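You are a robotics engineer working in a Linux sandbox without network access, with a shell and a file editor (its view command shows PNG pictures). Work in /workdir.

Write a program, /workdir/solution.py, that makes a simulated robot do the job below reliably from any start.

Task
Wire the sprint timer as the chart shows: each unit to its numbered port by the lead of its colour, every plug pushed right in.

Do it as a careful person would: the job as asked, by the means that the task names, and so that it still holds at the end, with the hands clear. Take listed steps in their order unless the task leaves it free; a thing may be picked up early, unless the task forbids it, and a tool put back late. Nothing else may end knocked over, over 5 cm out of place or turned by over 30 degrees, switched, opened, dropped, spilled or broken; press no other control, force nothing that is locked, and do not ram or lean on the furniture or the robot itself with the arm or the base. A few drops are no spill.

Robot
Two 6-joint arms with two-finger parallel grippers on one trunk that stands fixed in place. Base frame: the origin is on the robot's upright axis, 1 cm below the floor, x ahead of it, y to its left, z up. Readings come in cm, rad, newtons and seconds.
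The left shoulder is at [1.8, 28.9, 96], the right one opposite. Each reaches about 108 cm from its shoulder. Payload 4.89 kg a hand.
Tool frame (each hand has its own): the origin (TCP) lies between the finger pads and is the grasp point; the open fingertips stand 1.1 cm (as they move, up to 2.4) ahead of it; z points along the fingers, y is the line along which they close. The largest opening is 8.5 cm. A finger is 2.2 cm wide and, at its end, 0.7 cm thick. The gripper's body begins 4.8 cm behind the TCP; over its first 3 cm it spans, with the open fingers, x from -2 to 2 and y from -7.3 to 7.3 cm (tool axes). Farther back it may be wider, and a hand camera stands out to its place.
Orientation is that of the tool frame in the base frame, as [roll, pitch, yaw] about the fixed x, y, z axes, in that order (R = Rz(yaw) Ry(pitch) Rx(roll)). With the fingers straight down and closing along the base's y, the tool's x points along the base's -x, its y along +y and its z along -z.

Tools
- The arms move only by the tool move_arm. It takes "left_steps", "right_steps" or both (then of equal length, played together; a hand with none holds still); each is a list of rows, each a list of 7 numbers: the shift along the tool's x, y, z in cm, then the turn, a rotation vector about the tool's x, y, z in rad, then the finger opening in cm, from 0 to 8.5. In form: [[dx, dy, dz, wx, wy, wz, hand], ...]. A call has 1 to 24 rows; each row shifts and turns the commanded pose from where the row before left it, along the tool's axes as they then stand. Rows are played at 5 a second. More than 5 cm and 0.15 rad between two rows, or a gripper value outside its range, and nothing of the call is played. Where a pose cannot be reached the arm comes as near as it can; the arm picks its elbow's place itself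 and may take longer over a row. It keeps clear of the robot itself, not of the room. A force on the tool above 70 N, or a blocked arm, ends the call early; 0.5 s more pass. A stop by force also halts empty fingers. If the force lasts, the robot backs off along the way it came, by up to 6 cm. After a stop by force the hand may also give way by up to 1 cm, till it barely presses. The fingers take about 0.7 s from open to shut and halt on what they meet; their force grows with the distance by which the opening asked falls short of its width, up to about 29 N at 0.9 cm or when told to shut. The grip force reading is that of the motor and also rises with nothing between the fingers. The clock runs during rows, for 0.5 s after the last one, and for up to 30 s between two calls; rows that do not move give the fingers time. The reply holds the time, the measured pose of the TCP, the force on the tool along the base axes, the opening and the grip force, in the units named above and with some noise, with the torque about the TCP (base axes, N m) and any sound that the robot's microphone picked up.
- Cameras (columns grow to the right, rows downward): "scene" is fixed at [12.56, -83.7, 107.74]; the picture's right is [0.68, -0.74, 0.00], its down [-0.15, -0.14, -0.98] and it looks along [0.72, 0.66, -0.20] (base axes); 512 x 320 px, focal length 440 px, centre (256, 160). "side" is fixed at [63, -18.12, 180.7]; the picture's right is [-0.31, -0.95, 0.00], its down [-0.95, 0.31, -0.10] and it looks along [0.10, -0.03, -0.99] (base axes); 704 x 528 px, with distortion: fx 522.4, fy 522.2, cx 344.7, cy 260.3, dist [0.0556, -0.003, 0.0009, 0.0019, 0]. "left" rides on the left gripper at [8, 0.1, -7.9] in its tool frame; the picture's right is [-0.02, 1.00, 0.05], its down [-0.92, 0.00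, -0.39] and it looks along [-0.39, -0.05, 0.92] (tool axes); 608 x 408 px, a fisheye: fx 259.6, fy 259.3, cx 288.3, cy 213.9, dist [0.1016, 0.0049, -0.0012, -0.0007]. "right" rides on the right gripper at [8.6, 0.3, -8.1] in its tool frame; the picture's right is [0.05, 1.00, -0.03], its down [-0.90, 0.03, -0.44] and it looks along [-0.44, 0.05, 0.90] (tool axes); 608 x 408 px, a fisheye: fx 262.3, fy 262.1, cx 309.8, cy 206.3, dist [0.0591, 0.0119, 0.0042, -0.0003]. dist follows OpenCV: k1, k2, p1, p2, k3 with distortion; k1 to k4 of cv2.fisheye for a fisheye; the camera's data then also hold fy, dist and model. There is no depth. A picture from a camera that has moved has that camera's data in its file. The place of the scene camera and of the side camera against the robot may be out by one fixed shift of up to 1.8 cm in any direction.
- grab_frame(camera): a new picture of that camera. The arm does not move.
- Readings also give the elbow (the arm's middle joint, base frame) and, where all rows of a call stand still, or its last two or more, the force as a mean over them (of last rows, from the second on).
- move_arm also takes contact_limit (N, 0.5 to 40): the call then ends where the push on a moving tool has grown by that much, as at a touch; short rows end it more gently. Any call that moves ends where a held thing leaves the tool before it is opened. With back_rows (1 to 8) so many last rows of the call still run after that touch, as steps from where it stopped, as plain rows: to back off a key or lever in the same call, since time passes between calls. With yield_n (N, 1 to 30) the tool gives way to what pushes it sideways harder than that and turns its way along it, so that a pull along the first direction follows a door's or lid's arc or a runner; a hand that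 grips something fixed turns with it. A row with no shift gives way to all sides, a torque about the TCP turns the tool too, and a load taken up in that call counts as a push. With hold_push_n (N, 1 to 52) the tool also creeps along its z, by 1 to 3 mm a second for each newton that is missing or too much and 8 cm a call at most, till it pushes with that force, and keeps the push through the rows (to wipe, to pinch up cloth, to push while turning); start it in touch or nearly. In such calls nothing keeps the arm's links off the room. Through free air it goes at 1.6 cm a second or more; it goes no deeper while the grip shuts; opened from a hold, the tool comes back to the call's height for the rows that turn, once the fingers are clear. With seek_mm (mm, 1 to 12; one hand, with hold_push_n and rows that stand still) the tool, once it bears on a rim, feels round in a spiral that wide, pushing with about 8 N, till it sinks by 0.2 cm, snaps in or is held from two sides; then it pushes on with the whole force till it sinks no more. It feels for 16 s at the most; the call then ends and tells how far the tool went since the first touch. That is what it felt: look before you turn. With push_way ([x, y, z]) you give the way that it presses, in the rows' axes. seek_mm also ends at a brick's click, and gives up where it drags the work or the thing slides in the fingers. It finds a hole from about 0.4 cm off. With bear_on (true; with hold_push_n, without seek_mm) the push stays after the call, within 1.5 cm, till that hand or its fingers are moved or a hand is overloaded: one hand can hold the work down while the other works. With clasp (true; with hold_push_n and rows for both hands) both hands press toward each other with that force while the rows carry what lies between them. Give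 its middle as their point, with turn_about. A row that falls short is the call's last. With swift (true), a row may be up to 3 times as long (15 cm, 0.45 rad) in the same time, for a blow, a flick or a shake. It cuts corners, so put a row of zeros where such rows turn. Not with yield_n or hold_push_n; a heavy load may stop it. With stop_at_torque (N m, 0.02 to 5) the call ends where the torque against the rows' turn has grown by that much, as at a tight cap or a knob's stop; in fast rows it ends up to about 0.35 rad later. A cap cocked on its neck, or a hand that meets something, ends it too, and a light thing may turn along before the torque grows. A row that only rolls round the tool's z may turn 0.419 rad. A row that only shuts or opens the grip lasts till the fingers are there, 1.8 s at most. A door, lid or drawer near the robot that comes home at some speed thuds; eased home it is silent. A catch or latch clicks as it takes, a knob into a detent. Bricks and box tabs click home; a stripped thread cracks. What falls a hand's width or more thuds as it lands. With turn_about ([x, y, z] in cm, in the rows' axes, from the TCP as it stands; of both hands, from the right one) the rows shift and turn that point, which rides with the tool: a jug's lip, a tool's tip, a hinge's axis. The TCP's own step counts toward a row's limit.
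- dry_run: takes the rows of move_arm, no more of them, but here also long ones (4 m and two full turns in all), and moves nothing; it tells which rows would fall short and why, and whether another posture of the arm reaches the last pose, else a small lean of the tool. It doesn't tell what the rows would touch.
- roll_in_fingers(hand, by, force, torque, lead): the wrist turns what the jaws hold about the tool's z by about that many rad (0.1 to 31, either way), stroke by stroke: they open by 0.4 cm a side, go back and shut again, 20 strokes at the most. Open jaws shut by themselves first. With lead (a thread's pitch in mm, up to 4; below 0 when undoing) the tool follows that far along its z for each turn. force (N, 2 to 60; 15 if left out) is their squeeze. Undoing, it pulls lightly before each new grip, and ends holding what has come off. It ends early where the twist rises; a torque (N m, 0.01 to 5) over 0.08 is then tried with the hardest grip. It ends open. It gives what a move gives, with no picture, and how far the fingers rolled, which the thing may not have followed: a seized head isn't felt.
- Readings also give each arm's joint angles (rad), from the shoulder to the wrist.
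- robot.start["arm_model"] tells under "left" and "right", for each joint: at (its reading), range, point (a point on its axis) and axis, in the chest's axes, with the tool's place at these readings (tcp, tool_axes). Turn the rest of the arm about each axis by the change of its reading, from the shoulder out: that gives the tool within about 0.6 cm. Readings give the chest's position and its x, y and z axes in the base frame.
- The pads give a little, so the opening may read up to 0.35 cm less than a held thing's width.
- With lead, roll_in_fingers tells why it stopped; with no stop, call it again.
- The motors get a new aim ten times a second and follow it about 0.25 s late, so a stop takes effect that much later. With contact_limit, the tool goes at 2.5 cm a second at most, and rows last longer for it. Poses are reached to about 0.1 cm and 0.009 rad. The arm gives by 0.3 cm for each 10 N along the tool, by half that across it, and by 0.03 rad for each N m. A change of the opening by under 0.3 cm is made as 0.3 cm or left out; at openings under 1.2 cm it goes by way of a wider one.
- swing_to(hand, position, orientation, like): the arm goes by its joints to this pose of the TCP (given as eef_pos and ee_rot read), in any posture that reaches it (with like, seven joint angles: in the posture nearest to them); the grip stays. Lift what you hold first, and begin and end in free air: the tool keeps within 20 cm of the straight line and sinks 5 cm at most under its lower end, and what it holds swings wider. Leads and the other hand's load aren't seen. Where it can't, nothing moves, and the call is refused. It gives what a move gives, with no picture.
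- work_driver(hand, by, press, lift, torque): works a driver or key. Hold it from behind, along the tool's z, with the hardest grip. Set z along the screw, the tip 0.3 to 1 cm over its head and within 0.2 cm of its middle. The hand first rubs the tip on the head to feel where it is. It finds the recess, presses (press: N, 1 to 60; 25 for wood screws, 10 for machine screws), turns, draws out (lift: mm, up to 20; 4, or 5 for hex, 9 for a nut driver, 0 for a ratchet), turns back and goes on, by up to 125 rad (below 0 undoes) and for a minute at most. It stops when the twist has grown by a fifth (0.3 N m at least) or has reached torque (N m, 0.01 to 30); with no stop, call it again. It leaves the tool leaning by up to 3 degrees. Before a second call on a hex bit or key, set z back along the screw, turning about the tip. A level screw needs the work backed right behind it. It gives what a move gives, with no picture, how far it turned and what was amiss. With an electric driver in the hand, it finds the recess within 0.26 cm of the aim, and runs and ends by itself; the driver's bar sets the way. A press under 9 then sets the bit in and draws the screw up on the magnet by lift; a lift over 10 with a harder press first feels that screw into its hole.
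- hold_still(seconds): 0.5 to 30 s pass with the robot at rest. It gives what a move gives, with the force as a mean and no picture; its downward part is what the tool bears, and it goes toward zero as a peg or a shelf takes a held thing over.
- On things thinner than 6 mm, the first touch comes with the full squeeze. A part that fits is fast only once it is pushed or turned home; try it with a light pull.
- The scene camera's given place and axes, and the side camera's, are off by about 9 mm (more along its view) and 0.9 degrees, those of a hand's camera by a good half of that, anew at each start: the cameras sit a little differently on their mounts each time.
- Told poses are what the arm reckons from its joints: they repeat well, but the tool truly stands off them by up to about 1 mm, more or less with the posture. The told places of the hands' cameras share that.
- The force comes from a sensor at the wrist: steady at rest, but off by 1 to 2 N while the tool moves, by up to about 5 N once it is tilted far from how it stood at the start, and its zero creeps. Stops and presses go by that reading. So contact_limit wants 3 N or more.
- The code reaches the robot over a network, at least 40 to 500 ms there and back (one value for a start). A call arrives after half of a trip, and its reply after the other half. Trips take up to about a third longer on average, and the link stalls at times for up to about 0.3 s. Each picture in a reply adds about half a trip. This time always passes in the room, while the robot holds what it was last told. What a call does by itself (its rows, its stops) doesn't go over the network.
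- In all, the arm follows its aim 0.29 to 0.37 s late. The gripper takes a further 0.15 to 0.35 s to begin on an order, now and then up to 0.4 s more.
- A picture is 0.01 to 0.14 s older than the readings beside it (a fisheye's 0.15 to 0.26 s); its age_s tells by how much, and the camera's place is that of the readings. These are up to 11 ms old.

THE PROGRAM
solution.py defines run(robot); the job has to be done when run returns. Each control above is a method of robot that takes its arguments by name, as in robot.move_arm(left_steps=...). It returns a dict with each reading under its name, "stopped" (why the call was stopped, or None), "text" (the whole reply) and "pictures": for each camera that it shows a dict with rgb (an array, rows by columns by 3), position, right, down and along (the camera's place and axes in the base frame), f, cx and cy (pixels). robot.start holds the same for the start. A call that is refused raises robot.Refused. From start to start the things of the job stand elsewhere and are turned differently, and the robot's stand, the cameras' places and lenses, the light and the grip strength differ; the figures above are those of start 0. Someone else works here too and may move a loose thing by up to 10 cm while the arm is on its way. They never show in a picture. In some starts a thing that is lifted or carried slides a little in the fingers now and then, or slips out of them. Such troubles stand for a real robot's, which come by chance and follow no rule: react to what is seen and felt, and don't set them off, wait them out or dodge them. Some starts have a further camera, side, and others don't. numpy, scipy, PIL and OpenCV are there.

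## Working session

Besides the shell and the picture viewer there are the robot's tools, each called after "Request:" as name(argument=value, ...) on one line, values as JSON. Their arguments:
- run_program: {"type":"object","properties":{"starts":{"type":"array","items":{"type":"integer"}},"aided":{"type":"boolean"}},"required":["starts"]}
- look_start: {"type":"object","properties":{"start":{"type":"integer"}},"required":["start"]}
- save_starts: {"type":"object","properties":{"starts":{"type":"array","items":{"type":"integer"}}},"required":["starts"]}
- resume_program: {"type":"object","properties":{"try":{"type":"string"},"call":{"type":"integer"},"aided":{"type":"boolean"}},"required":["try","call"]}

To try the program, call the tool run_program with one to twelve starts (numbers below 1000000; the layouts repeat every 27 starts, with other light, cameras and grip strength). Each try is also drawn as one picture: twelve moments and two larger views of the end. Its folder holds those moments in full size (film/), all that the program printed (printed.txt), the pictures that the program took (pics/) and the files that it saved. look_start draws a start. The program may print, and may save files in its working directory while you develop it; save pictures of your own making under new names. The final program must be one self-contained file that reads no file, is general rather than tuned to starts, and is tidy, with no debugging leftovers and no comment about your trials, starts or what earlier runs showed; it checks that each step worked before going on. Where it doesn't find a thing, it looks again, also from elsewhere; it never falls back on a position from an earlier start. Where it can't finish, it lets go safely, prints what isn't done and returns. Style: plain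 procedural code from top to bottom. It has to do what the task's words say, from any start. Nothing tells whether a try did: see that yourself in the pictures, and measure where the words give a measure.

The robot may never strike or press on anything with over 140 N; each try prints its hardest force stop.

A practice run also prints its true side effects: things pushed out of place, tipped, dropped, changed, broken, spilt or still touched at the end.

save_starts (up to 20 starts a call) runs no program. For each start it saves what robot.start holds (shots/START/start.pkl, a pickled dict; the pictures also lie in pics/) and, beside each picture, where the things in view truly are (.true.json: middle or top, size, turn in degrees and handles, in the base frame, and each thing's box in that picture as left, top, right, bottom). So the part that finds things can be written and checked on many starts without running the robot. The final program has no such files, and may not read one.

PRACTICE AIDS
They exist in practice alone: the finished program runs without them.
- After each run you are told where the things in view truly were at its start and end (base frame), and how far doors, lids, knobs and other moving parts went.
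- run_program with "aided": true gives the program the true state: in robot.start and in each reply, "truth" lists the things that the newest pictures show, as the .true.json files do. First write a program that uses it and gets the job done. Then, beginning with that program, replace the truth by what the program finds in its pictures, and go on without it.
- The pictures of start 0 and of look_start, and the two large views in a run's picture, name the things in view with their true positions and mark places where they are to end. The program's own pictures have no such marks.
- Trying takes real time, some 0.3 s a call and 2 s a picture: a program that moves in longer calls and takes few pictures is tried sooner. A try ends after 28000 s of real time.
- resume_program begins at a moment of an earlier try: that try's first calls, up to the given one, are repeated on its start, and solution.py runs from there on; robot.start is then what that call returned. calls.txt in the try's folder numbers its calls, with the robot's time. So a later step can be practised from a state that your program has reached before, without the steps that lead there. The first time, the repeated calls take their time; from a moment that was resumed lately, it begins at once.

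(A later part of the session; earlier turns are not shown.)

Request:
run_program(starts=[100,101,102,103,104,105,106,107,125,114,115,113])

```text
start 100: the program ran to its end; ended at 980 s after 519 calls; force stops 0; side effects: none; picture: runs/016_start100/film.png
truly, at the start (base frame, cm): green lead middle [59.8, -24.6, 75.1]; green plug middle [61.6, -7.2, 75.5], turned -13.0 degrees; green plug middle [65.6, -8.1, 75.5], turned -13.0 degrees; red lead middle [73.7, 15.8, 75.1]; red plug middle [70.9, -1.4, 75.5], turned 178.0 degrees; red plug middle [74.9, -1.6, 75.5], turned 178.0 degrees; yellow lead middle [66.3, 21.6, 75.1]; yellow plug middle [61.0, 5.0, 75.5], turned 169.0 degrees; yellow plug middle [64.9, 4.2, 75.5], turned 169.0 degrees; white lead middle [77.8, -37.6, 75.1]; white plug middle [77.8, -20.2, 75.5], turned -6.0 degrees; white plug middle [81.7, -20.6, 75.5], turned -6.0 degrees; blue lead middle [81.7, 22.9, 75.1]; blue plug middle [80.1, 5.6, 75.5], turned -179.0 degrees; blue plug middle [84.1, 5.6, 75.5], turned -179.0 degrees; orange lead middle [74.2, -27.2, 75.1]
truly, at the end (base frame, cm): green lead middle [78.7, 15.2, 77.4]; green plug middle [89.3, 31.7, 78.8], turned -92.0 degrees; green plug middle [88.1, 0.9, 78.8], turned -92.0 degrees; red lead middle [75.4, 15.9, 76.2]; red plug middle [88.3, 5.3, 78.8], turned -92.0 degrees; red plug middle [88.9, 22.2, 78.8], turned -92.0 degrees; yellow lead middle [74.7, 8.1, 77.2]; yellow plug middle [87.7, -7.9, 78.8], turned -92.0 degrees; yellow plug middle [88.6, 12.7, 78.8], turned -92.0 degrees; white lead middle [77.6, -28.9, 76.2]; white plug middle [87.2, -24.2, 78.8], turned -92.0 degrees; white plug middle [87.5, -16.7, 78.8], turned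 -92.0 degrees; blue lead middle [71.1, -21.4, 76.3]; blue plug middle [86.9, -33.7, 78.8], turned -92.0 degrees; blue plug middle [87.7, -12.3, 78.8], turned -92.0 degrees; orange lead middle [73.1, -20.6, 76.4]
All plugs are home.

start 101: the program ran to its end; ended at 1162 s after 553 calls; force stops 0; side effects: none; picture: runs/016_start101/film.png
truly, at the start (base frame, cm): green lead middle [45.4, -42.4, 73.5]; green plug middle [51.9, -26.2, 74.1], turned -29.0 degrees; green plug middle [55.4, -28.1, 74.1], turned -29.0 degrees; red lead middle [66.4, -2.1, 73.6]; red plug middle [62.6, -19.1, 74.1], turned 174.0 degrees; red plug middle [66.7, -19.5, 74.1], turned 174.0 degrees; yellow lead middle [59.4, 6.1, 73.6]; yellow plug middle [55.9, -10.9, 74.1], turned 175.0 degrees; yellow plug middle [59.9, -11.3, 74.1], turned 175.0 degrees; white lead middle [68.8, -55.6, 73.6]; white plug middle [67.2, -39.8, 74.1], turned 21.0 degrees; white plug middle [71.0, -38.3, 74.1], turned 21.0 degrees; blue lead middle [71.7, -11.8, 73.6]; blue plug middle [68.8, -28.9, 74.1], turned 177.0 degrees; blue plug middle [72.8, -29.2, 74.1], turned 177.0 degrees; orange lead middle [57.4, -52.0, 73.6]
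truly, at the end (base frame, cm): green lead middle [70.6, -3.9, 74.9]; green plug middle [87.3, 6.0, 77.3], turned -105.0 degrees; green plug middle [79.6, -23.9, 77.4], turned -105.0 degrees; red lead middle [66.9, -10.2, 74.7]; red plug middle [80.6, -19.6, 77.4], turned -104.0 degrees; red plug middle [84.9, -3.2, 77.4], turned -104.0 degrees; yellow lead middle [66.2, -14.8, 74.9]; yellow plug middle [77.2, -32.4, 77.4], turned -105.0 degrees; yellow plug middle [82.5, -12.4, 77.3], turned -105.0 degrees; white lead middle [63.3, -49.3, 75.7]; white plug middle [75.1, -40.9, 77.4], turned -104.0 degrees; white plug middle [73.2, -48.2, 77.4], turned -105.0 degrees; blue lead middle [57.7, -44.4, 74.5]; blue plug middle [70.8, -57.4, 77.3], turned -104.0 degrees; blue plug middle [76.2, -36.7, 77.4], turned -104.0 degrees; orange lead middle [59.6, -43.9, 75.1]
All plugs are home.

start 102: the program ran to its end; ended at 1436 s after 604 calls; force stops 0; side effects: none; picture: runs/016_start102/film.png
truly, at the start (base frame, cm): green lead middle [62.4, -29.1, 73.4]; green plug middle [58.7, -12.1, 73.8], turned 6.0 degrees; green plug middle [62.8, -11.7, 73.8], turned 6.0 degrees; red lead middle [64.6, 27.4, 73.4]; red plug middle [64.9, 10.0, 73.8], turned -172.0 degrees; red plug middle [68.9, 10.5, 73.8], turned -172.0 degrees; yellow lead middle [59.6, 18.8, 73.4]; yellow plug middle [56.7, 2.4, 73.8], turned 163.0 degrees; yellow plug middle [60.6, 1.2, 73.8], turned 163.0 degrees; white lead middle [77.7, -18.5, 73.4]; white plug middle [76.9, -1.1, 73.8], turned -4.0 degrees; white plug middle [80.9, -1.3, 73.8], turned -4.0 degrees; blue lead middle [76.0, 33.8, 73.4]; blue plug middle [72.6, 16.8, 73.8], turned 173.0 degrees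; blue plug middle [76.5, 16.4, 73.8], turned 173.0 degrees; orange lead middle [68.7, -19.1, 73.4]
truly, at the end (base frame, cm): green lead middle [67.0, 22.5, 75.0]; green plug middle [79.6, 40.9, 77.1], turned -84.0 degrees; green plug middle [82.6, 10.1, 77.1], turned -84.0 degrees; red lead middle [66.8, 18.1, 76.6]; red plug middle [80.4, 31.4, 77.1], turned -84.0 degrees; red plug middle [82.2, 14.5, 77.1], turned 97.0 degrees; yellow lead middle [70.4, 16.3, 74.7]; yellow plug middle [81.4, 22.0, 77.1], turned -84.0 degrees; yellow plug middle [83.4, 1.4, 77.1], turned -85.0 degrees; white lead middle [70.4, -18.0, 74.5]; white plug middle [84.9, -14.9, 77.1], turned -84.0 degrees; white plug middle [84.3, -7.4, 77.1], turned -84.0 degrees; blue lead middle [72.2, -20.4, 74.5]; blue plug middle [85.9, -24.3, 77.1], turned -84.0 degrees; blue plug middle [83.8, -3.0, 77.1], turned -84.0 degrees; orange lead middle [70.9, -15.2, 74.4]
All plugs are home.

start 103: the program ran to its end; ended at 2329 s after 1135 calls; force stops 7, the hardest at 131 N; side effects: none; picture: runs/016_start103/film.png
truly, at the start (base frame, cm): green lead middle [57.0, -32.4, 74.0]; green plug middle [56.1, -15.8, 74.3], turned -17.0 degrees; green plug middle [59.6, -14.6, 74.3], turned 0.0 degrees; red lead middle [70.3, 18.3, 73.9]; red plug middle [67.5, 1.1, 74.3], turned 178.0 degrees; red plug middle [71.5, 0.9, 74.3], turned 178.0 degrees; yellow lead middle [64.8, 27.4, 73.9]; yellow plug middle [59.5, 10.9, 74.3], turned 169.0 degrees; yellow plug middle [63.4, 10.1, 74.3], turned 169.0 degrees; white lead middle [74.7, -32.9, 73.9]; white plug middle [76.3, -15.5, 74.3], turned -12.0 degrees; white plug middle [80.3, -16.4, 74.3], turned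 -12.0 degrees; blue lead middle [83.1, 24.6, 73.9]; blue plug middle [78.4, 7.8, 74.3], turned 171.0 degrees; blue plug middle [82.4, 7.1, 74.3], turned 171.0 degrees; orange lead middle [61.9, -31.3, 73.9]
truly, at the end (base frame, cm): green lead middle [75.2, 18.3, 77.8]; green plug middle [90.1, 27.9, 77.6], turned -100.0 degrees; green plug middle [84.7, -2.6, 77.6], turned -100.0 degrees; red lead middle [73.4, 11.4, 76.5]; red plug middle [85.4, 1.8, 77.6], turned -100.0 degrees; red plug middle [88.4, 18.5, 77.6], turned -100.0 degrees; yellow lead middle [74.7, 7.4, 76.3]; yellow plug middle [86.7, 9.2, 77.6], turned -100.0 degrees; yellow plug middle [83.2, -11.2, 77.6], turned -100.0 degrees; white lead middle [72.2, -30.5, 75.1]; white plug middle [81.8, -19.9, 77.6], turned -100.0 degrees; white plug middle [80.4, -27.3, 77.6], turned -100.0 degrees; blue lead middle [76.1, -15.3, 76.6]; blue plug middle [78.8, -36.6, 77.6], turned -100.0 degrees; blue plug middle [82.4, -15.6, 77.6], turned -100.0 degrees; orange lead middle [75.0, -20.0, 75.8]
Not done: the green lead at its port

start 104: the program ran to its end; ended at 1263 s after 561 calls; force stops 0; side effects: none; picture: runs/016_start104/film.png
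truly, at the start (base frame, cm): green lead middle [59.5, -29.1, 73.9]; green plug middle [55.6, -12.1, 74.3], turned 6.0 degrees; green plug middle [59.6, -11.7, 74.3], turned 6.0 degrees; red lead middle [52.7, 35.8, 74.0]; red plug middle [60.0, 19.8, 74.3], turned -153.0 degrees; red plug middle [63.2, 22.1, 74.3], turned -148.0 degrees; yellow lead middle [54.9, 19.4, 73.9]; yellow plug middle [54.1, 1.9, 74.3], turned -176.0 degrees; yellow plug middle [58.2, 2.3, 74.3], turned -176.0 degrees; white lead middle [80.1, -26.4, 73.9]; white plug middle [73.2, -10.4, 74.3], turned 17.0 degrees; white plug middle [77.1, -9.2, 74.3], turned 17.0 degrees; blue lead middle [68.5, 32.6, 73.9]; blue plug middle [70.3, 16.1, 74.3], turned 178.0 degrees; blue plug middle [74.2, 15.9, 74.3], turned 178.0 degrees; orange lead middle [66.7, -12.6, 73.9]
truly, at the end (base frame, cm): green lead middle [60.0, 27.4, 75.2]; green plug middle [72.1, 44.3, 77.6], turned -80.0 degrees; green plug middle [77.3, 13.8, 77.6], turned -80.0 degrees; red lead middle [58.7, 23.8, 75.1]; red plug middle [76.6, 18.2, 77.6], turned -80.0 degrees; red plug middle [73.7, 34.9, 77.6], turned -80.0 degrees; yellow lead middle [63.4, 15.6, 75.4]; yellow plug middle [75.3, 25.6, 77.6], turned -80.0 degrees; yellow plug middle [78.8, 5.2, 77.6], turned -80.0 degrees; white lead middle [67.5, -14.7, 75.1]; white plug middle [81.6, -10.9, 77.6], turned -80.0 degrees; white plug middle [80.3, -3.5, 77.6], turned -80.0 degrees; blue lead middle [67.1, -14.9, 74.9]; blue plug middle [79.6, 0.8, 77.6], turned -80.0 degrees; blue plug middle [83.2, -20.3, 77.6], turned -80.0 degrees; orange lead middle [66.9, -11.5, 74.9]
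All plugs are home.

start 105: the program ran to its end; ended at 1316 s after 579 calls; force stops 0; side effects: none; picture: runs/016_start105/film.png
truly, at the start (base frame, cm): green lead middle [44.2, -28.9, 73.1]; green plug middle [50.0, -12.5, 73.8], turned -28.0 degrees; green plug middle [53.6, -14.4, 73.8], turned -28.0 degrees; red lead middle [65.3, 8.4, 73.4]; red plug middle [60.1, -8.3, 73.8], turned 169.0 degrees; red plug middle [64.1, -9.0, 73.8], turned 169.0 degrees; yellow lead middle [60.2, 16.7, 73.4]; yellow plug middle [53.8, 0.5, 73.8], turned 165.0 degrees; yellow plug middle [57.7, -0.5, 73.8], turned 165.0 degrees; white lead middle [66.0, -44.7, 73.4]; white plug middle [65.4, -28.5, 73.8], turned 14.0 degrees; white plug middle [69.3, -27.5, 73.8], turned 14.0 degrees; blue lead middle [75.5, 12.3, 73.4]; blue plug middle [71.3, -4.0, 73.8], turned 161.0 degrees; blue plug middle [75.1, -5.3, 73.8], turned 161.0 degrees; orange lead middle [49.4, -41.8, 73.4]
truly, at the end (base frame, cm): green lead middle [72.5, 11.6, 75.5]; green plug middle [83.6, 21.4, 77.1], turned -102.0 degrees; green plug middle [77.6, -8.9, 77.1], turned -102.0 degrees; red lead middle [64.0, 7.4, 74.6]; red plug middle [78.4, -4.6, 77.1], turned -101.0 degrees; red plug middle [81.8, 12.0, 77.1], turned -101.0 degrees; yellow lead middle [70.0, 2.2, 76.1]; yellow plug middle [79.8, 2.7, 77.1], turned -101.0 degrees; yellow plug middle [75.8, -17.6, 77.1], turned -102.0 degrees; white lead middle [58.6, -34.5, 74.6]; white plug middle [74.1, -26.2, 77.1], turned -101.0 degrees; white plug middle [72.6, -33.5, 77.1], turned -102.0 degrees; blue lead middle [57.0, -29.1, 74.8]; blue plug middle [70.6, -42.8, 77.2], turned -102.0 degrees; blue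 plug middle [75.0, -21.9, 77.1], turned -101.0 degrees; orange lead middle [58.0, -29.8, 74.5]
All plugs are home.

start 106: the program ran to its end; ended at 1348 s after 616 calls; force stops 0; side effects: none; picture: runs/016_start106/film.png
truly, at the start (base frame, cm): green lead middle [57.6, -6.9, 73.7]; green plug middle [50.2, 8.9, 74.1], turned 18.0 degrees; green plug middle [54.1, 10.2, 74.1], turned 18.0 degrees; red lead middle [52.6, 38.2, 73.7]; red plug middle [57.5, 21.4, 74.1], turned -157.0 degrees; red plug middle [61.2, 23.0, 74.1], turned -157.0 degrees; yellow lead middle [41.3, 46.0, 73.7]; yellow plug middle [46.5, 29.3, 74.1], turned -156.0 degrees; yellow plug middle [50.2, 31.0, 74.1], turned -156.0 degrees; white lead middle [76.4, -6.7, 73.7]; white plug middle [68.6, 8.9, 74.1], turned 20.0 degrees; white plug middle [72.4, 10.3, 74.1], turned 20.0 degrees; blue lead middle [62.9, 40.9, 73.7]; blue plug middle [66.9, 23.9, 74.1], turned -160.0 degrees; blue plug middle [70.6, 25.3, 74.1], turned -160.0 degrees; orange lead middle [66.0, -9.0, 73.7]
truly, at the end (base frame, cm): green lead middle [55.7, 41.0, 74.9]; green plug middle [66.7, 59.6, 77.4], turned -77.0 degrees; green plug middle [73.4, 29.5, 77.4], turned -77.0 degrees; red lead middle [55.5, 38.4, 75.0]; red plug middle [68.7, 50.4, 77.4], turned -77.0 degrees; red plug middle [72.5, 33.8, 77.4], turned -78.0 degrees; yellow lead middle [60.0, 32.2, 75.8]; yellow plug middle [75.2, 20.9, 77.4], turned -78.0 degrees; yellow plug middle [70.8, 41.1, 77.4], turned -77.0 degrees; white lead middle [67.4, -1.2, 74.9]; white plug middle [78.8, 5.0, 77.4], turned -77.0 degrees; white plug middle [77.3, 12.3, 77.4], turned -77.0 degrees; blue lead middle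 [63.3, 3.6, 74.8]; blue plug middle [81.0, -4.3, 77.4], turned -77.0 degrees; blue plug middle [76.3, 16.6, 77.4], turned -77.0 degrees; orange lead middle [64.4, 2.5, 74.8]
All plugs are home.

start 107: the program ran to its end; ended at 1296 s after 579 calls; force stops 0; side effects: none; picture: runs/016_start107/film.png
truly, at the start (base frame, cm): green lead middle [54.4, -37.6, 73.7]; green plug middle [51.5, -20.5, 74.1], turned 3.0 degrees; green plug middle [55.5, -20.2, 74.1], turned 3.0 degrees; red lead middle [64.3, 24.3, 73.7]; red plug middle [60.7, 7.2, 74.1], turned 174.0 degrees; red plug middle [64.7, 6.9, 74.1], turned 175.0 degrees; yellow lead middle [57.3, 8.5, 73.7]; yellow plug middle [52.5, -8.3, 74.1], turned 170.0 degrees; yellow plug middle [56.4, -8.9, 74.1], turned 170.0 degrees; white lead middle [74.7, -31.6, 73.7]; white plug middle [71.3, -14.5, 74.1], turned 5.0 degrees; white plug middle [75.3, -14.2, 74.1], turned 5.0 degrees; blue lead middle [72.3, 14.4, 73.7]; blue plug middle [71.6, -2.4, 74.1], turned 173.0 degrees; blue plug middle [75.5, -2.9, 74.1], turned 173.0 degrees; orange lead middle [64.8, -37.3, 73.7]
truly, at the end (base frame, cm): green lead middle [63.1, 15.6, 75.0]; green plug middle [78.0, 31.3, 77.4], turned -90.0 degrees; green plug middle [78.2, 0.4, 77.4], turned -90.0 degrees; red lead middle [61.6, 14.3, 74.7]; red plug middle [78.0, 4.8, 77.4], turned -90.0 degrees; red plug middle [78.1, 21.8, 77.4], turned -90.0 degrees; yellow lead middle [62.0, 2.0, 74.9]; yellow plug middle [78.2, -8.4, 77.4], turned -90.0 degrees; yellow plug middle [78.1, 12.3, 77.4], turned -90.0 degrees; white lead middle [68.5, -28.9, 74.9]; white plug middle [78.2, -17.2, 77.4], turned -90.0 degrees; white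 plug middle [78.2, -24.7, 77.4], turned -90.0 degrees; blue lead middle [63.6, -28.0, 74.6]; blue plug middle [78.1, -34.2, 77.4], turned -90.0 degrees; blue plug middle [78.2, -12.8, 77.4], turned -90.0 degrees; orange lead middle [64.3, -23.7, 75.3]
All plugs are home.

start 125: the program ran to its end; ended at 1282 s after 603 calls; force stops 0; side effects: none; picture: runs/016_start125/film.png
truly, at the start (base frame, cm): green lead middle [47.2, -45.8, 75.1]; green plug middle [49.5, -28.5, 75.5], turned -14.0 degrees; green plug middle [53.4, -29.5, 75.5], turned -14.0 degrees; red lead middle [70.1, 13.6, 75.1]; red plug middle [63.3, -1.8, 75.5], turned 162.0 degrees; red plug middle [66.3, -3.9, 75.5], turned 162.0 degrees; yellow lead middle [61.7, 4.6, 75.2]; yellow plug middle [52.5, -10.9, 75.5], turned 155.0 degrees; yellow plug middle [56.8, -11.3, 75.5], turned 159.0 degrees; white lead middle [58.6, -43.5, 75.1]; white plug middle [65.4, -27.4, 75.5], turned -30.0 degrees; white plug middle [68.9, -29.4, 75.5], turned -30.0 degrees; blue lead middle [75.7, 1.8, 75.1]; blue plug middle [69.3, -14.4, 75.5], turned 165.0 degrees; blue plug middle [73.1, -15.4, 75.5], turned 165.0 degrees; orange lead middle [59.7, -31.0, 75.2]
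truly, at the end (base frame, cm): green lead middle [70.0, 9.3, 76.2]; green plug middle [86.6, 18.6, 78.8], turned -105.0 degrees; green plug middle [78.8, -11.3, 78.8], turned -105.0 degrees; red lead middle [66.2, 3.1, 76.1]; red plug middle [80.0, -7.0, 78.8], turned -105.0 degrees; red plug middle [84.2, 9.4, 78.8], turned -105.0 degrees; yellow lead middle [64.9, -5.1, 76.5]; yellow plug middle [81.8, 0.2, 78.8], turned -105.0 degrees; yellow plug middle [76.6, -19.8, 78.8], turned -105.0 degrees; white lead middle [60.1, -36.9, 76.3]; white plug middle [72.3, -35.5, 78.8], turned -105.0 degrees; white plug middle [74.3, -28.3, 78.8], turned -105.0 degrees; blue lead middle [67.3, -26.8, 76.8]; blue plug middle [75.4, -24.0, 78.8], turned -105.0 degrees; blue plug middle [69.8, -44.7, 78.8], turned -105.0 degrees; orange lead middle [59.4, -29.8, 76.0]
All plugs are home.

start 114: the program ran to its end; ended at 2146 s after 1050 calls; force stops 0; side effects: none; picture: runs/016_start114/film.png
truly, at the start (base frame, cm): green lead middle [60.2, -6.6, 74.1]; green plug middle [57.0, 10.9, 74.5], turned 5.0 degrees; green plug middle [60.3, 10.3, 74.5], turned 1.0 degrees; red lead middle [57.0, 52.6, 74.1]; red plug middle [58.6, 35.2, 74.5], turned -168.0 degrees; red plug middle [62.6, 36.1, 74.5], turned -168.0 degrees; yellow lead middle [48.1, 48.5, 74.1]; yellow plug middle [49.5, 31.2, 74.5], turned -169.0 degrees; yellow plug middle [53.4, 32.0, 74.5], turned -169.0 degrees; white lead middle [79.2, 8.0, 74.1]; white plug middle [72.8, 23.2, 74.5], turned 32.0 degrees; white plug middle [76.2, 25.4, 74.5], turned 32.0 degrees; blue lead middle [65.1, 52.4, 74.1]; blue plug middle [67.8, 35.2, 74.5], turned -165.0 degrees; blue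 plug middle [71.7, 36.2, 74.5], turned -165.0 degrees; orange lead middle [64.2, 0.4, 74.1]
truly, at the end (base frame, cm): green lead middle [60.8, 43.6, 75.1]; green plug middle [69.6, 65.3, 77.8], turned -75.0 degrees; green plug middle [77.2, 35.3, 77.8], turned -75.0 degrees; red lead middle [64.4, 53.0, 76.7]; red plug middle [76.2, 39.6, 77.8], turned -76.0 degrees; red plug middle [71.8, 56.0, 77.8], turned -75.0 degrees; yellow lead middle [65.5, 29.5, 75.9]; yellow plug middle [79.4, 26.8, 77.8], turned -76.0 degrees; yellow plug middle [74.2, 46.9, 77.8], turned -75.0 degrees; white lead middle [65.9, 13.4, 75.6]; white plug middle [81.5, 18.3, 77.8], turned -76.0 degrees; white plug middle [83.5, 11.0, 77.8], turned -75.0 degrees; blue lead middle [67.5, 13.7, 75.7]; blue plug middle [85.8, 1.8, 77.8], turned -76.0 degrees; blue plug middle [80.5, 22.6, 77.8], turned -75.0 degrees; orange lead middle [70.9, 13.9, 75.2]
All plugs are home.

start 115: the program ran to its end; ended at 1511 s after 649 calls; force stops 0; side effects: none; picture: runs/016_start115/film.png
truly, at the start (base frame, cm): green lead middle [47.2, -42.5, 74.3]; green plug middle [50.2, -25.3, 74.7], turned -16.0 degrees; green plug middle [54.1, -26.5, 74.7], turned -16.0 degrees; red lead middle [66.9, 17.8, 74.4]; red plug middle [62.3, 1.2, 74.7], turned 171.0 degrees; red plug middle [65.8, 0.2, 74.7], turned 171.0 degrees; yellow lead middle [63.9, 6.2, 74.3]; yellow plug middle [52.6, -7.0, 74.7], turned 147.0 degrees; yellow plug middle [56.0, -9.5, 74.7], turned 147.0 degrees; white lead middle [67.8, -44.8, 74.3]; white plug middle [67.1, -28.5, 74.7], turned 15.0 degrees; white plug middle [71.0, -27.5, 74.7], turned 15.0 degrees; blue lead middle [74.7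, 18.8, 74.3]; blue plug middle [71.7, 2.0, 74.7], turned 160.0 degrees; blue plug middle [74.0, 1.4, 74.7], turned 175.0 degrees; orange lead middle [62.8, -29.5, 74.3]
truly, at the end (base frame, cm): green lead middle [69.3, 5.3, 76.2]; green plug middle [84.1, 23.7, 78.0], turned -100.0 degrees; green plug middle [78.9, -6.7, 78.0], turned -99.0 degrees; red lead middle [65.4, 8.0, 75.7]; red plug middle [79.5, -2.4, 78.0], turned -100.0 degrees; red plug middle [82.5, 14.4, 78.0], turned -100.0 degrees; yellow lead middle [66.7, 1.2, 76.0]; yellow plug middle [80.9, 5.0, 78.0], turned -100.0 degrees; yellow plug middle [77.3, -15.4, 78.0], turned -100.0 degrees; white lead middle [58.8, -26.7, 75.4]; white plug middle [74.6, -31.4, 78.0], turned -100.0 degrees; white plug middle [75.7, -24.0, 78.0], turned -100.0 degrees; blue lead middle [64.7, -21.3, 76.9]; blue plug middle [76.6, -19.7, 78.0], turned -100.0 degrees; blue plug middle [72.9, -40.8, 78.0], turned -100.0 degrees; orange lead middle [62.3, -28.6, 75.4]
All plugs are home.

start 113: the program ran to its end; ended at 1287 s after 634 calls; force stops 0; side effects: none; picture: runs/016_start113/film.png
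truly, at the start (base frame, cm): green lead middle [65.6, -18.5, 74.2]; green plug middle [58.8, -2.5, 74.6], turned 16.0 degrees; green plug middle [62.7, -1.3, 74.6], turned 16.0 degrees; red lead middle [63.6, 37.1, 74.2]; red plug middle [63.7, 19.7, 74.6], turned -173.0 degrees; red plug middle [67.7, 20.2, 74.6], turned -173.0 degrees; yellow lead middle [57.3, 33.0, 74.2]; yellow plug middle [54.9, 15.7, 74.6], turned 179.0 degrees; yellow plug middle [58.9, 15.6, 74.6], turned 179.0 degrees; white lead middle [83.0, -25.2, 74.2]; white plug middle [77.7, -9.9, 74.6], turned 31.0 degrees; white plug middle [81.2, -7.8, 74.6], turned 31.0 degrees; blue lead middle [72.6, 37.5, 74.2]; blue plug middle [74.6, 20.2, 74.6], turned -167.0 degrees; blue plug middle [78.5, 21.1, 74.6], turned -167.0 degrees; orange lead middle [79.8, -27.8, 74.2]
truly, at the end (base frame, cm): green lead middle [67.9, 26.6, 76.0]; green plug middle [83.0, 12.3, 77.9], turned -84.0 degrees; green plug middle [79.7, 43.0, 77.9], turned -84.0 degrees; red lead middle [65.1, 24.0, 75.2]; red plug middle [82.5, 16.7, 77.9], turned -84.0 degrees; red plug middle [80.7, 33.6, 77.9], turned -84.0 degrees; yellow lead middle [66.6, 12.4, 75.4]; yellow plug middle [83.9, 3.6, 77.9], turned -84.0 degrees; yellow plug middle [81.7, 24.1, 77.9], turned -84.0 degrees; white lead middle [77.1, -19.4, 75.4]; white plug middle [85.5, -12.7, 77.9], turned -84.0 degrees; white plug middle [84.9, -5.2, 77.9], turned -84.0 degrees; blue lead middle [70.7, -12.5, 75.5]; blue plug middle [84.4, -0.8, 77.9], turned -84.0 degrees; blue plug middle [86.6, -22.1, 77.9], turned -84.0 degrees; orange lead middle [70.1, -14.6, 75.5]
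All plugs are home.
```

```bash
cd /workdir/runs/016_start103 && ls && ls pics | wc -l && head -c 1200 calls.txt && grep -n -i "stop\|force" calls.txt | cut -c1-220 | head -40
```

```text
calls.txt
film
film.png
pics
printed.txt
solution.py
400
1 2.6 s move_arm
2 5.0 s move_arm
3 6.1 s hold_still
4 6.2 s grab_frame
5 7.4 s hold_still
6 7.5 s grab_frame
7 11.3 s move_arm
8 13.5 s move_arm
9 14.6 s hold_still
10 14.7 s grab_frame
11 17.1 s move_arm
12 18.2 s hold_still
13 18.3 s grab_frame
14 21.3 s move_arm
15 22.4 s hold_still
16 22.5 s grab_frame
17 26.8 s move_arm
18 27.9 s hold_still
19 27.9 s grab_frame
20 30.8 s move_arm
21 31.9 s hold_still
22 32.0 s grab_frame
23 33.7 s move_arm
24 34.8 s hold_still
25 34.9 s grab_frame
26 38.6 s move_arm
27 41.3 s move_arm
28 42.4 s hold_still
29 42.5 s grab_frame
30 44.9 s move_arm
31 46.0 s hold_still
32 46.1 s grab_frame
33 49.2 s move_arm
34 50.3 s hold_still
35 50.4 s grab_frame
36 54.6 s move_arm
37 55.7 s hold_still
38 55.8 s grab_frame
39 58.6 s move_arm
40 59.8 s hold_still
41 59.9 s grab_frame
42 61.5 s move_arm
43 62.6 s hold_still
44 62.7 s grab_frame
45 65.7 s move_arm
46 66.8 s hold_still
47 66.9 s grab_frame
48 71.4 s move_arm
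49 75.4 s move_arm
50 76.5 s hold_still
51 76.6 s grab_frame
52 79.9 s move_arm
53 82.7 s move_arm
54 83.8 s hold_still
55 83.9 s grab_frame
56 85.0 s hold_still
57 85.1 s grab_frame
58 90.4 s move_arm
59 93.8 s move_arm
60 94.9 s hold_still
6
```

View /workdir/runs/016_start103/film.png

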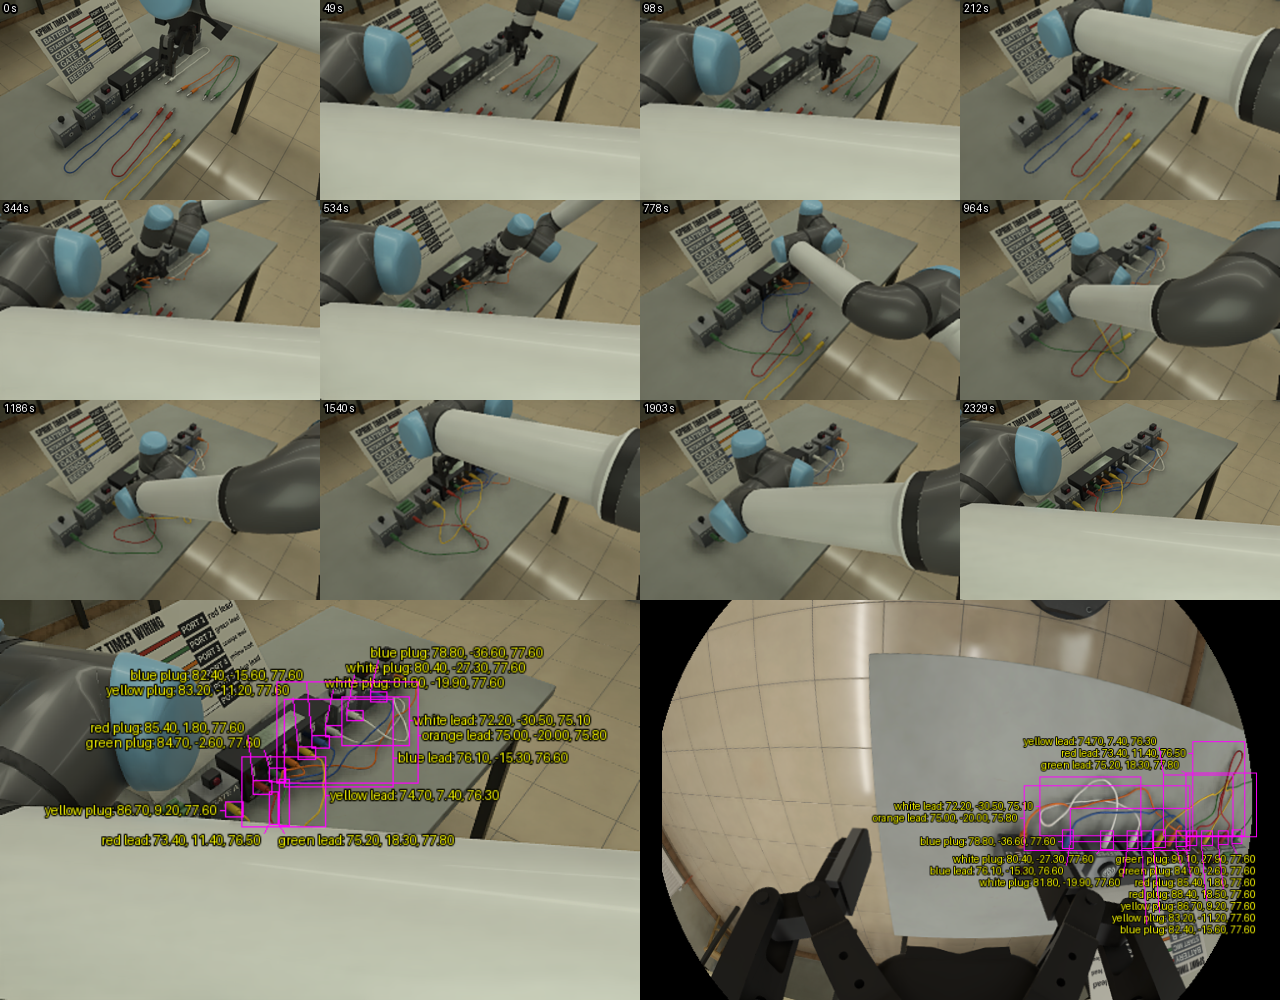

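View /workdir/runs/016_start102/film.png

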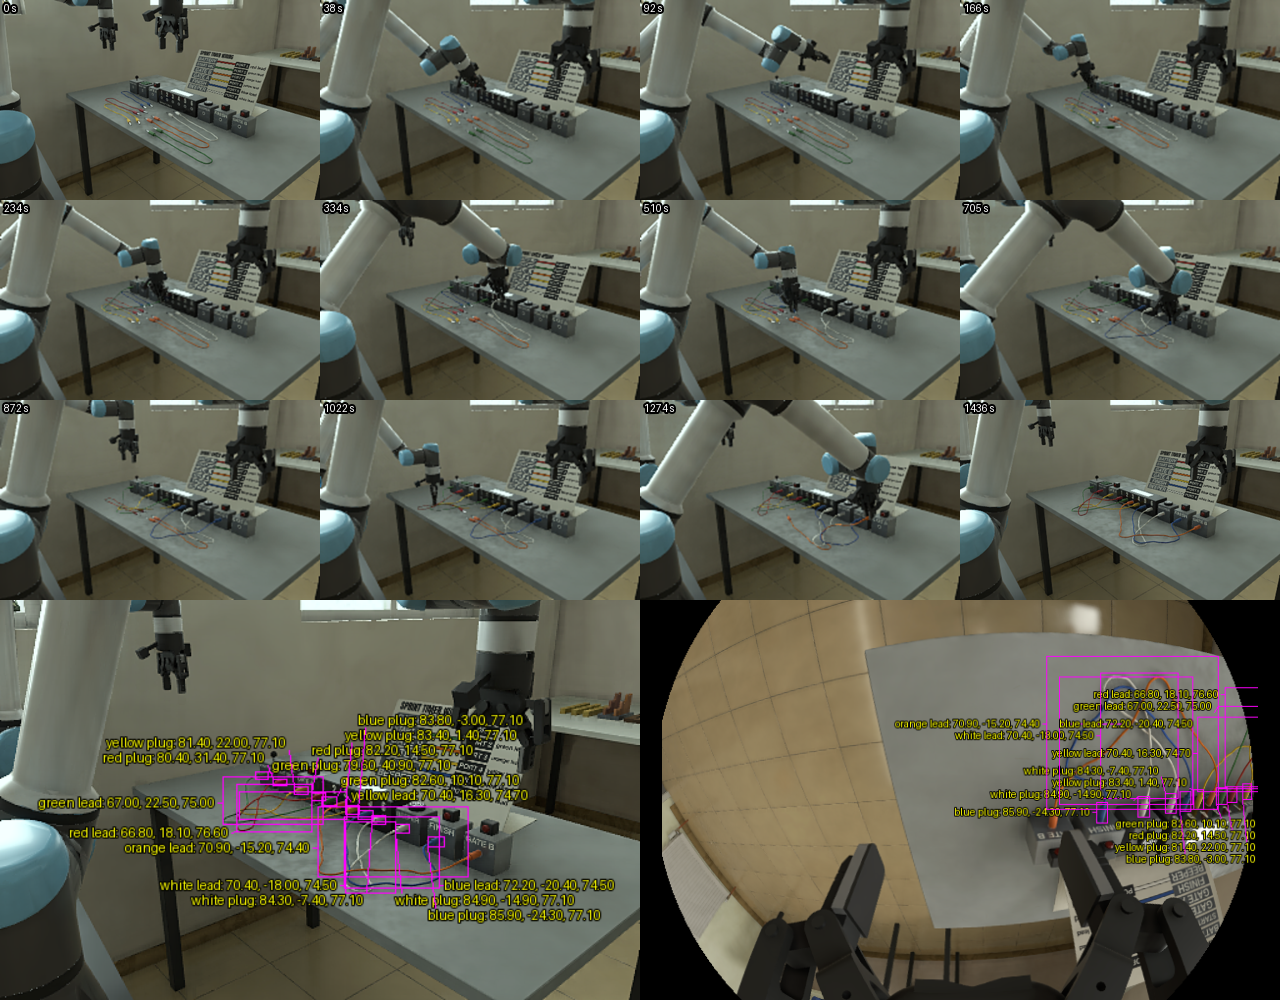

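```bash
cd /workdir/runs/016_start103 && ls pics | grep png | tr '\n' ' ' | cut -c1-3000; echo; cat pics/$(ls pics | grep json | tail -1); echo; awk '{print $1,$2,$4}' calls.txt | sed -n '500,760p' | awk '{printf "%s:%s:%s ", $1,$2,substr($3,1,1)}'
```

```text
000_left.png 000_right.png 000_scene.png 000_side.png 005_left.png 007_right.png 012_left.png 016_left.png 020_left.png 024_left.png 027_left.png 031_left.png 036_right.png 039_right.png 043_right.png 047_right.png 051_right.png 054_right.png 058_right.png 064_left.png 069_left.png 071_right.png 076_right.png 085_right.png 088_right.png 1003_left.png 1005_right.png 1009_left.png 1019_left.png 1021_right.png 1025_left.png 1036_left.png 1038_right.png 1042_left.png 104_left.png 1052_left.png 1054_right.png 1058_right.png 1072_left.png 1074_right.png 1078_left.png 107_right.png 1080_right.png 1084_left.png 1086_right.png 1091_left.png 1107_left.png 1109_right.png 1113_left.png 112_right.png 1130_right.png 1134_right.png 1138_right.png 1143_right.png 1147_right.png 1151_right.png 1155_right.png 1159_left.png 1162_left.png 1165_left.png 1168_left.png 1186_left.png 119_right.png 1203_left.png 122_right.png 138_left.png 140_right.png 145_left.png 154_left.png 157_left.png 173_left.png 175_right.png 179_right.png 188_right.png 191_right.png 210_right.png 229_right.png 246_right.png 249_right.png 254_left.png 256_right.png 260_right.png 264_left.png 266_right.png 271_right.png 275_left.png 277_right.png 281_right.png 296_left.png 299_right.png 303_left.png 321_left.png 323_right.png 327_right.png 341_left.png 343_right.png 347_right.png 353_right.png 357_right.png 373_left.png 375_right.png 380_right.png 387_right.png 390_right.png 406_left.png 408_right.png 412_right.png 424_left.png 426_right.png 430_left.png 439_left.png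 442_left.png 458_left.png 460_right.png 464_right.png 477_left.png 479_right.png 483_right.png 490_right.png 493_right.png 508_right.png 522_right.png 526_left.png 528_right.png 532_left.png 538_left.png 541_left.png 556_left.png 558_right.png 562_right.png 576_left.png 578_right.png 582_right.png 588_right.png 591_right.png 607_left.png 609_right.png 613_left.png 627_left.png 629_right.png 633_left.png 645_left.png 647_right.png 651_left.png 660_left.png 663_left.png 676_left.png 678_right.png 682_left.png 695_left.png 697_right.png 701_left.png 707_left.png 711_left.png 725_left.png 727_right.png 731_left.png 733_right.png 737_left.png 741_left.png 743_right.png 747_left.png 749_right.png 754_left.png 758_left.png 760_right.png 764_left.png 781_left.png 783_right.png 787_left.png 804_left.png 806_right.png 810_left.png 827_left.png 829_right.png 834_left.png 849_left.png 851_right.png 855_left.png 872_left.png 874_right.png 878_right.png 889_left.png 891_right.png 895_left.png 906_left.png 908_right.png 913_left.png 930_left.png 932_right.png 936_right.png 948_left.png 950_right.png 954_right.png 958_left.png 960_right.png 964_left.png 981_left.png 983_right.png 987_left.png 

{"position": [65.78, 18.67, 96.9], "right": [0.3566, 0.9297, -0.0925], "down": [0.8835, -0.3034, 0.3569], "along": [0.3037, -0.2091, -0.9295], "f": 272.6, "cx": 309.5, "cy": 209.9, "fy": 272.4, "dist": [0.0481, 0.0079, 0.0025, -0.0016], "model": "fisheye", "age_s": 0.161}
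500:978.1:m 501:980.8:m 502:981.9:h 503:982.0:g 504:983.2:h 505:983.3:g 506:988.3:m 507:992.3:m 508:993.4:h 509:993.5:g 510:996.5:m 511:997.5:m 512:999.8:m 513:1001.4:m 514:1004.3:m 515:1013.1:m 516:1014.4:m 517:1015.7:m 518:1020.4:m 519:1024.5:m 520:1027.5:m 521:1028.5:h 522:1028.7:g 523:1029.8:h 524:1029.9:g 525:1034.8:m 526:1038.0:m 527:1039.1:h 528:1039.2:g 529:1042.3:m 530:1044.7:m 531:1046.2:m 532:1053.6:m 533:1054.7:h 534:1054.8:g 535:1058.1:m 536:1059.2:h 537:1059.3:g 538:1061.3:m 539:1062.2:m 540:1065.5:m 541:1067.9:m 542:1069.0:m 543:1070.2:m 544:1071.3:m 545:1072.2:m 546:1073.6:m 547:1074.9:m 548:1078.3:m 549:1081.3:m 550:1084.2:m 551:1085.3:h 552:1085.4:g 553:1086.5:h 554:1086.7:g 555:1091.9:m 556:1095.2:m 557:1096.3:h 558:1096.4:g 559:1099.6:m 560:1100.5:m 561:1102.9:m 562:1104.2:m 563:1107.2:m 564:1112.4:m 565:1114.0:m 566:1115.3:m 567:1120.0:m 568:1124.1:m 569:1126.8:m 570:1128.0:h 571:1128.1:g 572:1129.2:h 573:1129.3:g 574:1135.0:m 575:1138.2:m 576:1139.3:h 577:1139.4:g 578:1142.4:m 579:1144.8:m 580:1146.3:m 581:1149.3:m 582:1157.8:m 583:1159.4:m 584:1160.7:m 585:1165.4:m 586:1168.1:m 587:1171.0:m 588:1172.1:h 589:1172.2:g 590:1173.4:h 591:1173.5:g 592:1179.3:m 593:1181.4:m 594:1182.5:h 595:1182.6:g 596:1186.5:m 597:1187.4:m 598:1189.7:m 599:1191.1:m 600:1193.6:m 601:1199.6:m 602:1200.7:h 603:1200.8:g 604:1204.0:m 605:1205.1:h 606:1205.2:g 607:1207.2:m 608:1210.5:m 609:1212.8:m 610:1214.0:m 611:1215.1:m 612:1216.1:m 613:1217.4:m 614:1218.7:m 615:1222.1:m 616:1225.5:m 617:1229.1:m 618:1230.2:h 619:1230.3:g 620:1231.5:h 621:1231.6:g 622:1237.9:m 623:1241.7:m 624:1242.8:h 625:1242.9:g 626:1246.1:m 627:1248.5:m 628:1249.8:m 629:1252.7:m 630:1257.0:m 631:1258.6:m 632:1260.0:m 633:1264.5:m 634:1269.3:m 635:1272.9:m 636:1274.0:h 637:1274.1:g 638:1275.3:h 639:1275.4:g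 640:1281.9:m 641:1285.7:m 642:1286.8:h 643:1286.8:g 644:1290.0:m 645:1292.3:m 646:1293.7:m 647:1312.9:m 648:1314.0:h 649:1314.1:g 650:1317.3:m 651:1318.4:h 652:1318.5:g 653:1320.4:m 654:1321.3:m 655:1324.7:m 656:1327.0:m 657:1328.1:m 658:1329.3:m 659:1330.2:m 660:1331.8:m 661:1333.3:m 662:1336.6:m 663:1339.5:m 664:1342.5:m 665:1343.5:h 666:1343.7:g 667:1344.8:h 668:1344.9:g 669:1349.2:m 670:1350.7:m 671:1351.8:h 672:1351.9:g 673:1353.1:h 674:1353.2:g 675:1358.2:m 676:1360.8:m 677:1361.9:h 678:1362.0:g 679:1365.2:m 680:1368.8:m 681:1369.9:h 682:1370.0:g 683:1371.2:h 684:1371.3:g 685:1375.4:m 686:1376.9:m 687:1378.0:h 688:1378.1:g 689:1379.3:h 690:1379.4:g 691:1384.6:m 692:1387.2:m 693:1388.2:h 694:1388.5:g 695:1391.7:m 696:1394.4:m 697:1395.5:h 698:1395.6:g 699:1396.8:h 700:1396.9:g 701:1403.2:m 702:1405.7:m 703:1406.8:h 704:1406.9:g 705:1410.6:m 706:1411.5:m 707:1413.9:m 708:1415.4:m 709:1417.8:m 710:1419.2:m 711:1420.2:m 712:1422.0:m 713:1423.3:m 714:1425.8:m 715:1427.4:m 716:1428.5:m 717:1433.0:m 718:1436.3:m 719:1439.1:m 720:1440.2:h 721:1440.3:g 722:1441.4:h 723:1441.5:g 724:1449.7:m 725:1451.6:m 726:1452.7:h 727:1452.8:g 728:1456.3:m 729:1458.7:m 730:1460.0:m 731:1462.3:m 732:1464.0:m 733:1465.1:m 734:1466.5:m 735:1467.5:m 736:1469.9:m 737:1471.4:m 738:1472.5:m 739:1477.1:m 740:1480.0:m 741:1483.7:m 742:1484.8:h 743:1484.9:g 744:1486.1:h 745:1486.2:g 746:1494.3:m 747:1496.7:m 748:1497.8:h 749:1497.9:g 750:1501.2:m 751:1502.2:m 752:1504.5:m 753:1505.8:m 754:1508.2:m 755:1509.6:m 756:1510.6:m 757:1511.9:m 758:1512.8:m 759:1515.0:m 760:1516.5:m 
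```

```bash
cd /workdir/dev && cat mont.py; cat lg.py; cat seg.py; grep -h "^GAP" ../runs/01[1-5]*/log.txt | awk -F'[ ,s]+' '{print $2, $5}' | python -c "
import sys,numpy as np
a=np.loadtxt(sys.stdin); print(len(a)); print(np.percentile(a[:,0],[0,1,5,25,50,75,95,99,100])); print(np.percentile(a[:,1],[0,1,5,25,50,75,95,99,100])); print(a[np.argsort(a[:,0])[:15]])"; grep -c " seat \| push_home" ../runs/015*/log.txt | head -3
```

```text
import sys, cv2, numpy as np
def mont(files, out, cols=3, scale=1.0):
    ims=[cv2.imread(f) if isinstance(f,str) else f for f in files]
    ims=[cv2.resize(i,None,fx=scale,fy=scale,interpolation=cv2.INTER_CUBIC if scale>1 else cv2.INTER_AREA) for i in ims]
    h=max(i.shape[0] for i in ims); w=max(i.shape[1] for i in ims)
    rows=(len(ims)+cols-1)//cols
    M=np.zeros((rows*h,cols*w,3),np.uint8)
    for k,i in enumerate(ims):
        if i.ndim==2: i=cv2.cvtColor(i,cv2.COLOR_GRAY2BGR)
        r,c=divmod(k,cols); M[r*h:r*h+i.shape[0],c*w:c*w+i.shape[1]]=i
        if isinstance(files[k],str): cv2.putText(M,files[k][-32:],(c*w+3,r*h+12),0,0.4,(0,255,255),1)
    cv2.imwrite(out,M)
if __name__=='__main__':
    mont(sys.argv[4:],sys.argv[1],int(sys.argv[2]),float(sys.argv[3]))
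# compact log: lg.py [-a] prefix...   (without -a plain successes are shortened)
import re,sys,glob
full='-a' in sys.argv
for run in [d for a in sys.argv[1:] if a!='-a' for d in sorted(glob.glob(f'/workdir/runs/{a}' if '_start' in a else f'/workdir/runs/{a}*'))]:
    print('==',run[14:]); items=[['']]; last=''; gaps=[]
    for l in open(run+'/log.txt'):
        w=l.split()
        if w[0]=='look': last=w[1]
        elif w[0]=='CHOICE': items.append([f'v{last}',' '.join(w[1:w.index('|')])])
        elif w[0]=='PLAN': items[-1][1]=' '.join(w[1:])
        elif w[0]=='WIRING':
            if eval(l[7:])!={'red':[10,8],'green':[11,7],'orange':[0,6],'yellow':[9,5],'blue':[1,4],'white':[2,3]}: print(l)
        elif w[0]=='GAP': items[-1].append('g'+w[1].split(',')[0]+w[1].split(',')[-1][:4])
        elif w[0]=='END': items.append([l.strip()])
        elif w[0]=='TAKE': items[-1].append(w[1])
        elif w[0]=='mv':
            if w[2]=='NO' or 'reach' in l: items[-1].append('NO:'+w[3]+('(reach)' if 'reach' in l else '')+('(seek%s)'%re.search(r'touch: \[(.*?),',l).group(1) if 'first touch:' in l else '')+('(lost)' if re.search('leav|left the|no longer',l) else ''))
            if 'snap' in l: items[-1].append('SNAP'+re.search(r"F=\[(-?\d+)",l).group(1))
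            elif 'heard' in l: items[-1].append(re.search(r"heard: (\w+)",l).group(1))
        else: items[-1].append(' '.join(w))
    line=''
    for it in items:
        t=' '.join(it)
        if not full and len(it)==5 and 'SNAP' in it[-1]: line+=it[0]+':'+re.sub(r's\d\.\d+','',it[1].split()[0])+' '
        else:
            if line: print('  ok',line); line=''
            if t: print(re.sub(r' d-0|s0.00>None|g-?0.0.s0.[789] ?','',t))
    if line: print('  ok',line)
import sys,re
run,a,b=sys.argv[1],int(sys.argv[2]),int(sys.argv[3]); on=False
for l in open(f'/workdir/runs/{run}/log.txt'):
    w=l.split()
    if w[0]=='look': on=a<=int(w[1])<b
    if on and w[0]!='CHOICE': print(re.sub(r', ',',',l.strip())[:int(sys.argv[4]) if len(sys.argv)>4 else 420])
384
[-0.93   -0.1321 -0.03    0.      0.      0.      0.03    0.03    0.08  ]
[0.65 0.72 0.77 0.83 0.87 0.9  0.94 0.97 0.98]
[[-0.93  0.81]
 [-0.64  0.9 ]
 [-0.43  0.92]
 [-0.24  0.83]
 [-0.11  0.88]
 [-0.11  0.78]
 [-0.05  0.84]
 [-0.05  0.91]
 [-0.03  0.83]
 [-0.03  0.9 ]
 [-0.03  0.77]
 [-0.03  0.84]
 [-0.03  0.93]
 [-0.03  0.92]
 [-0.03  0.87]]
../runs/015_start28/log.txt:61
../runs/015_start29/log.txt:61
../runs/015_start30/log.txt:57
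```

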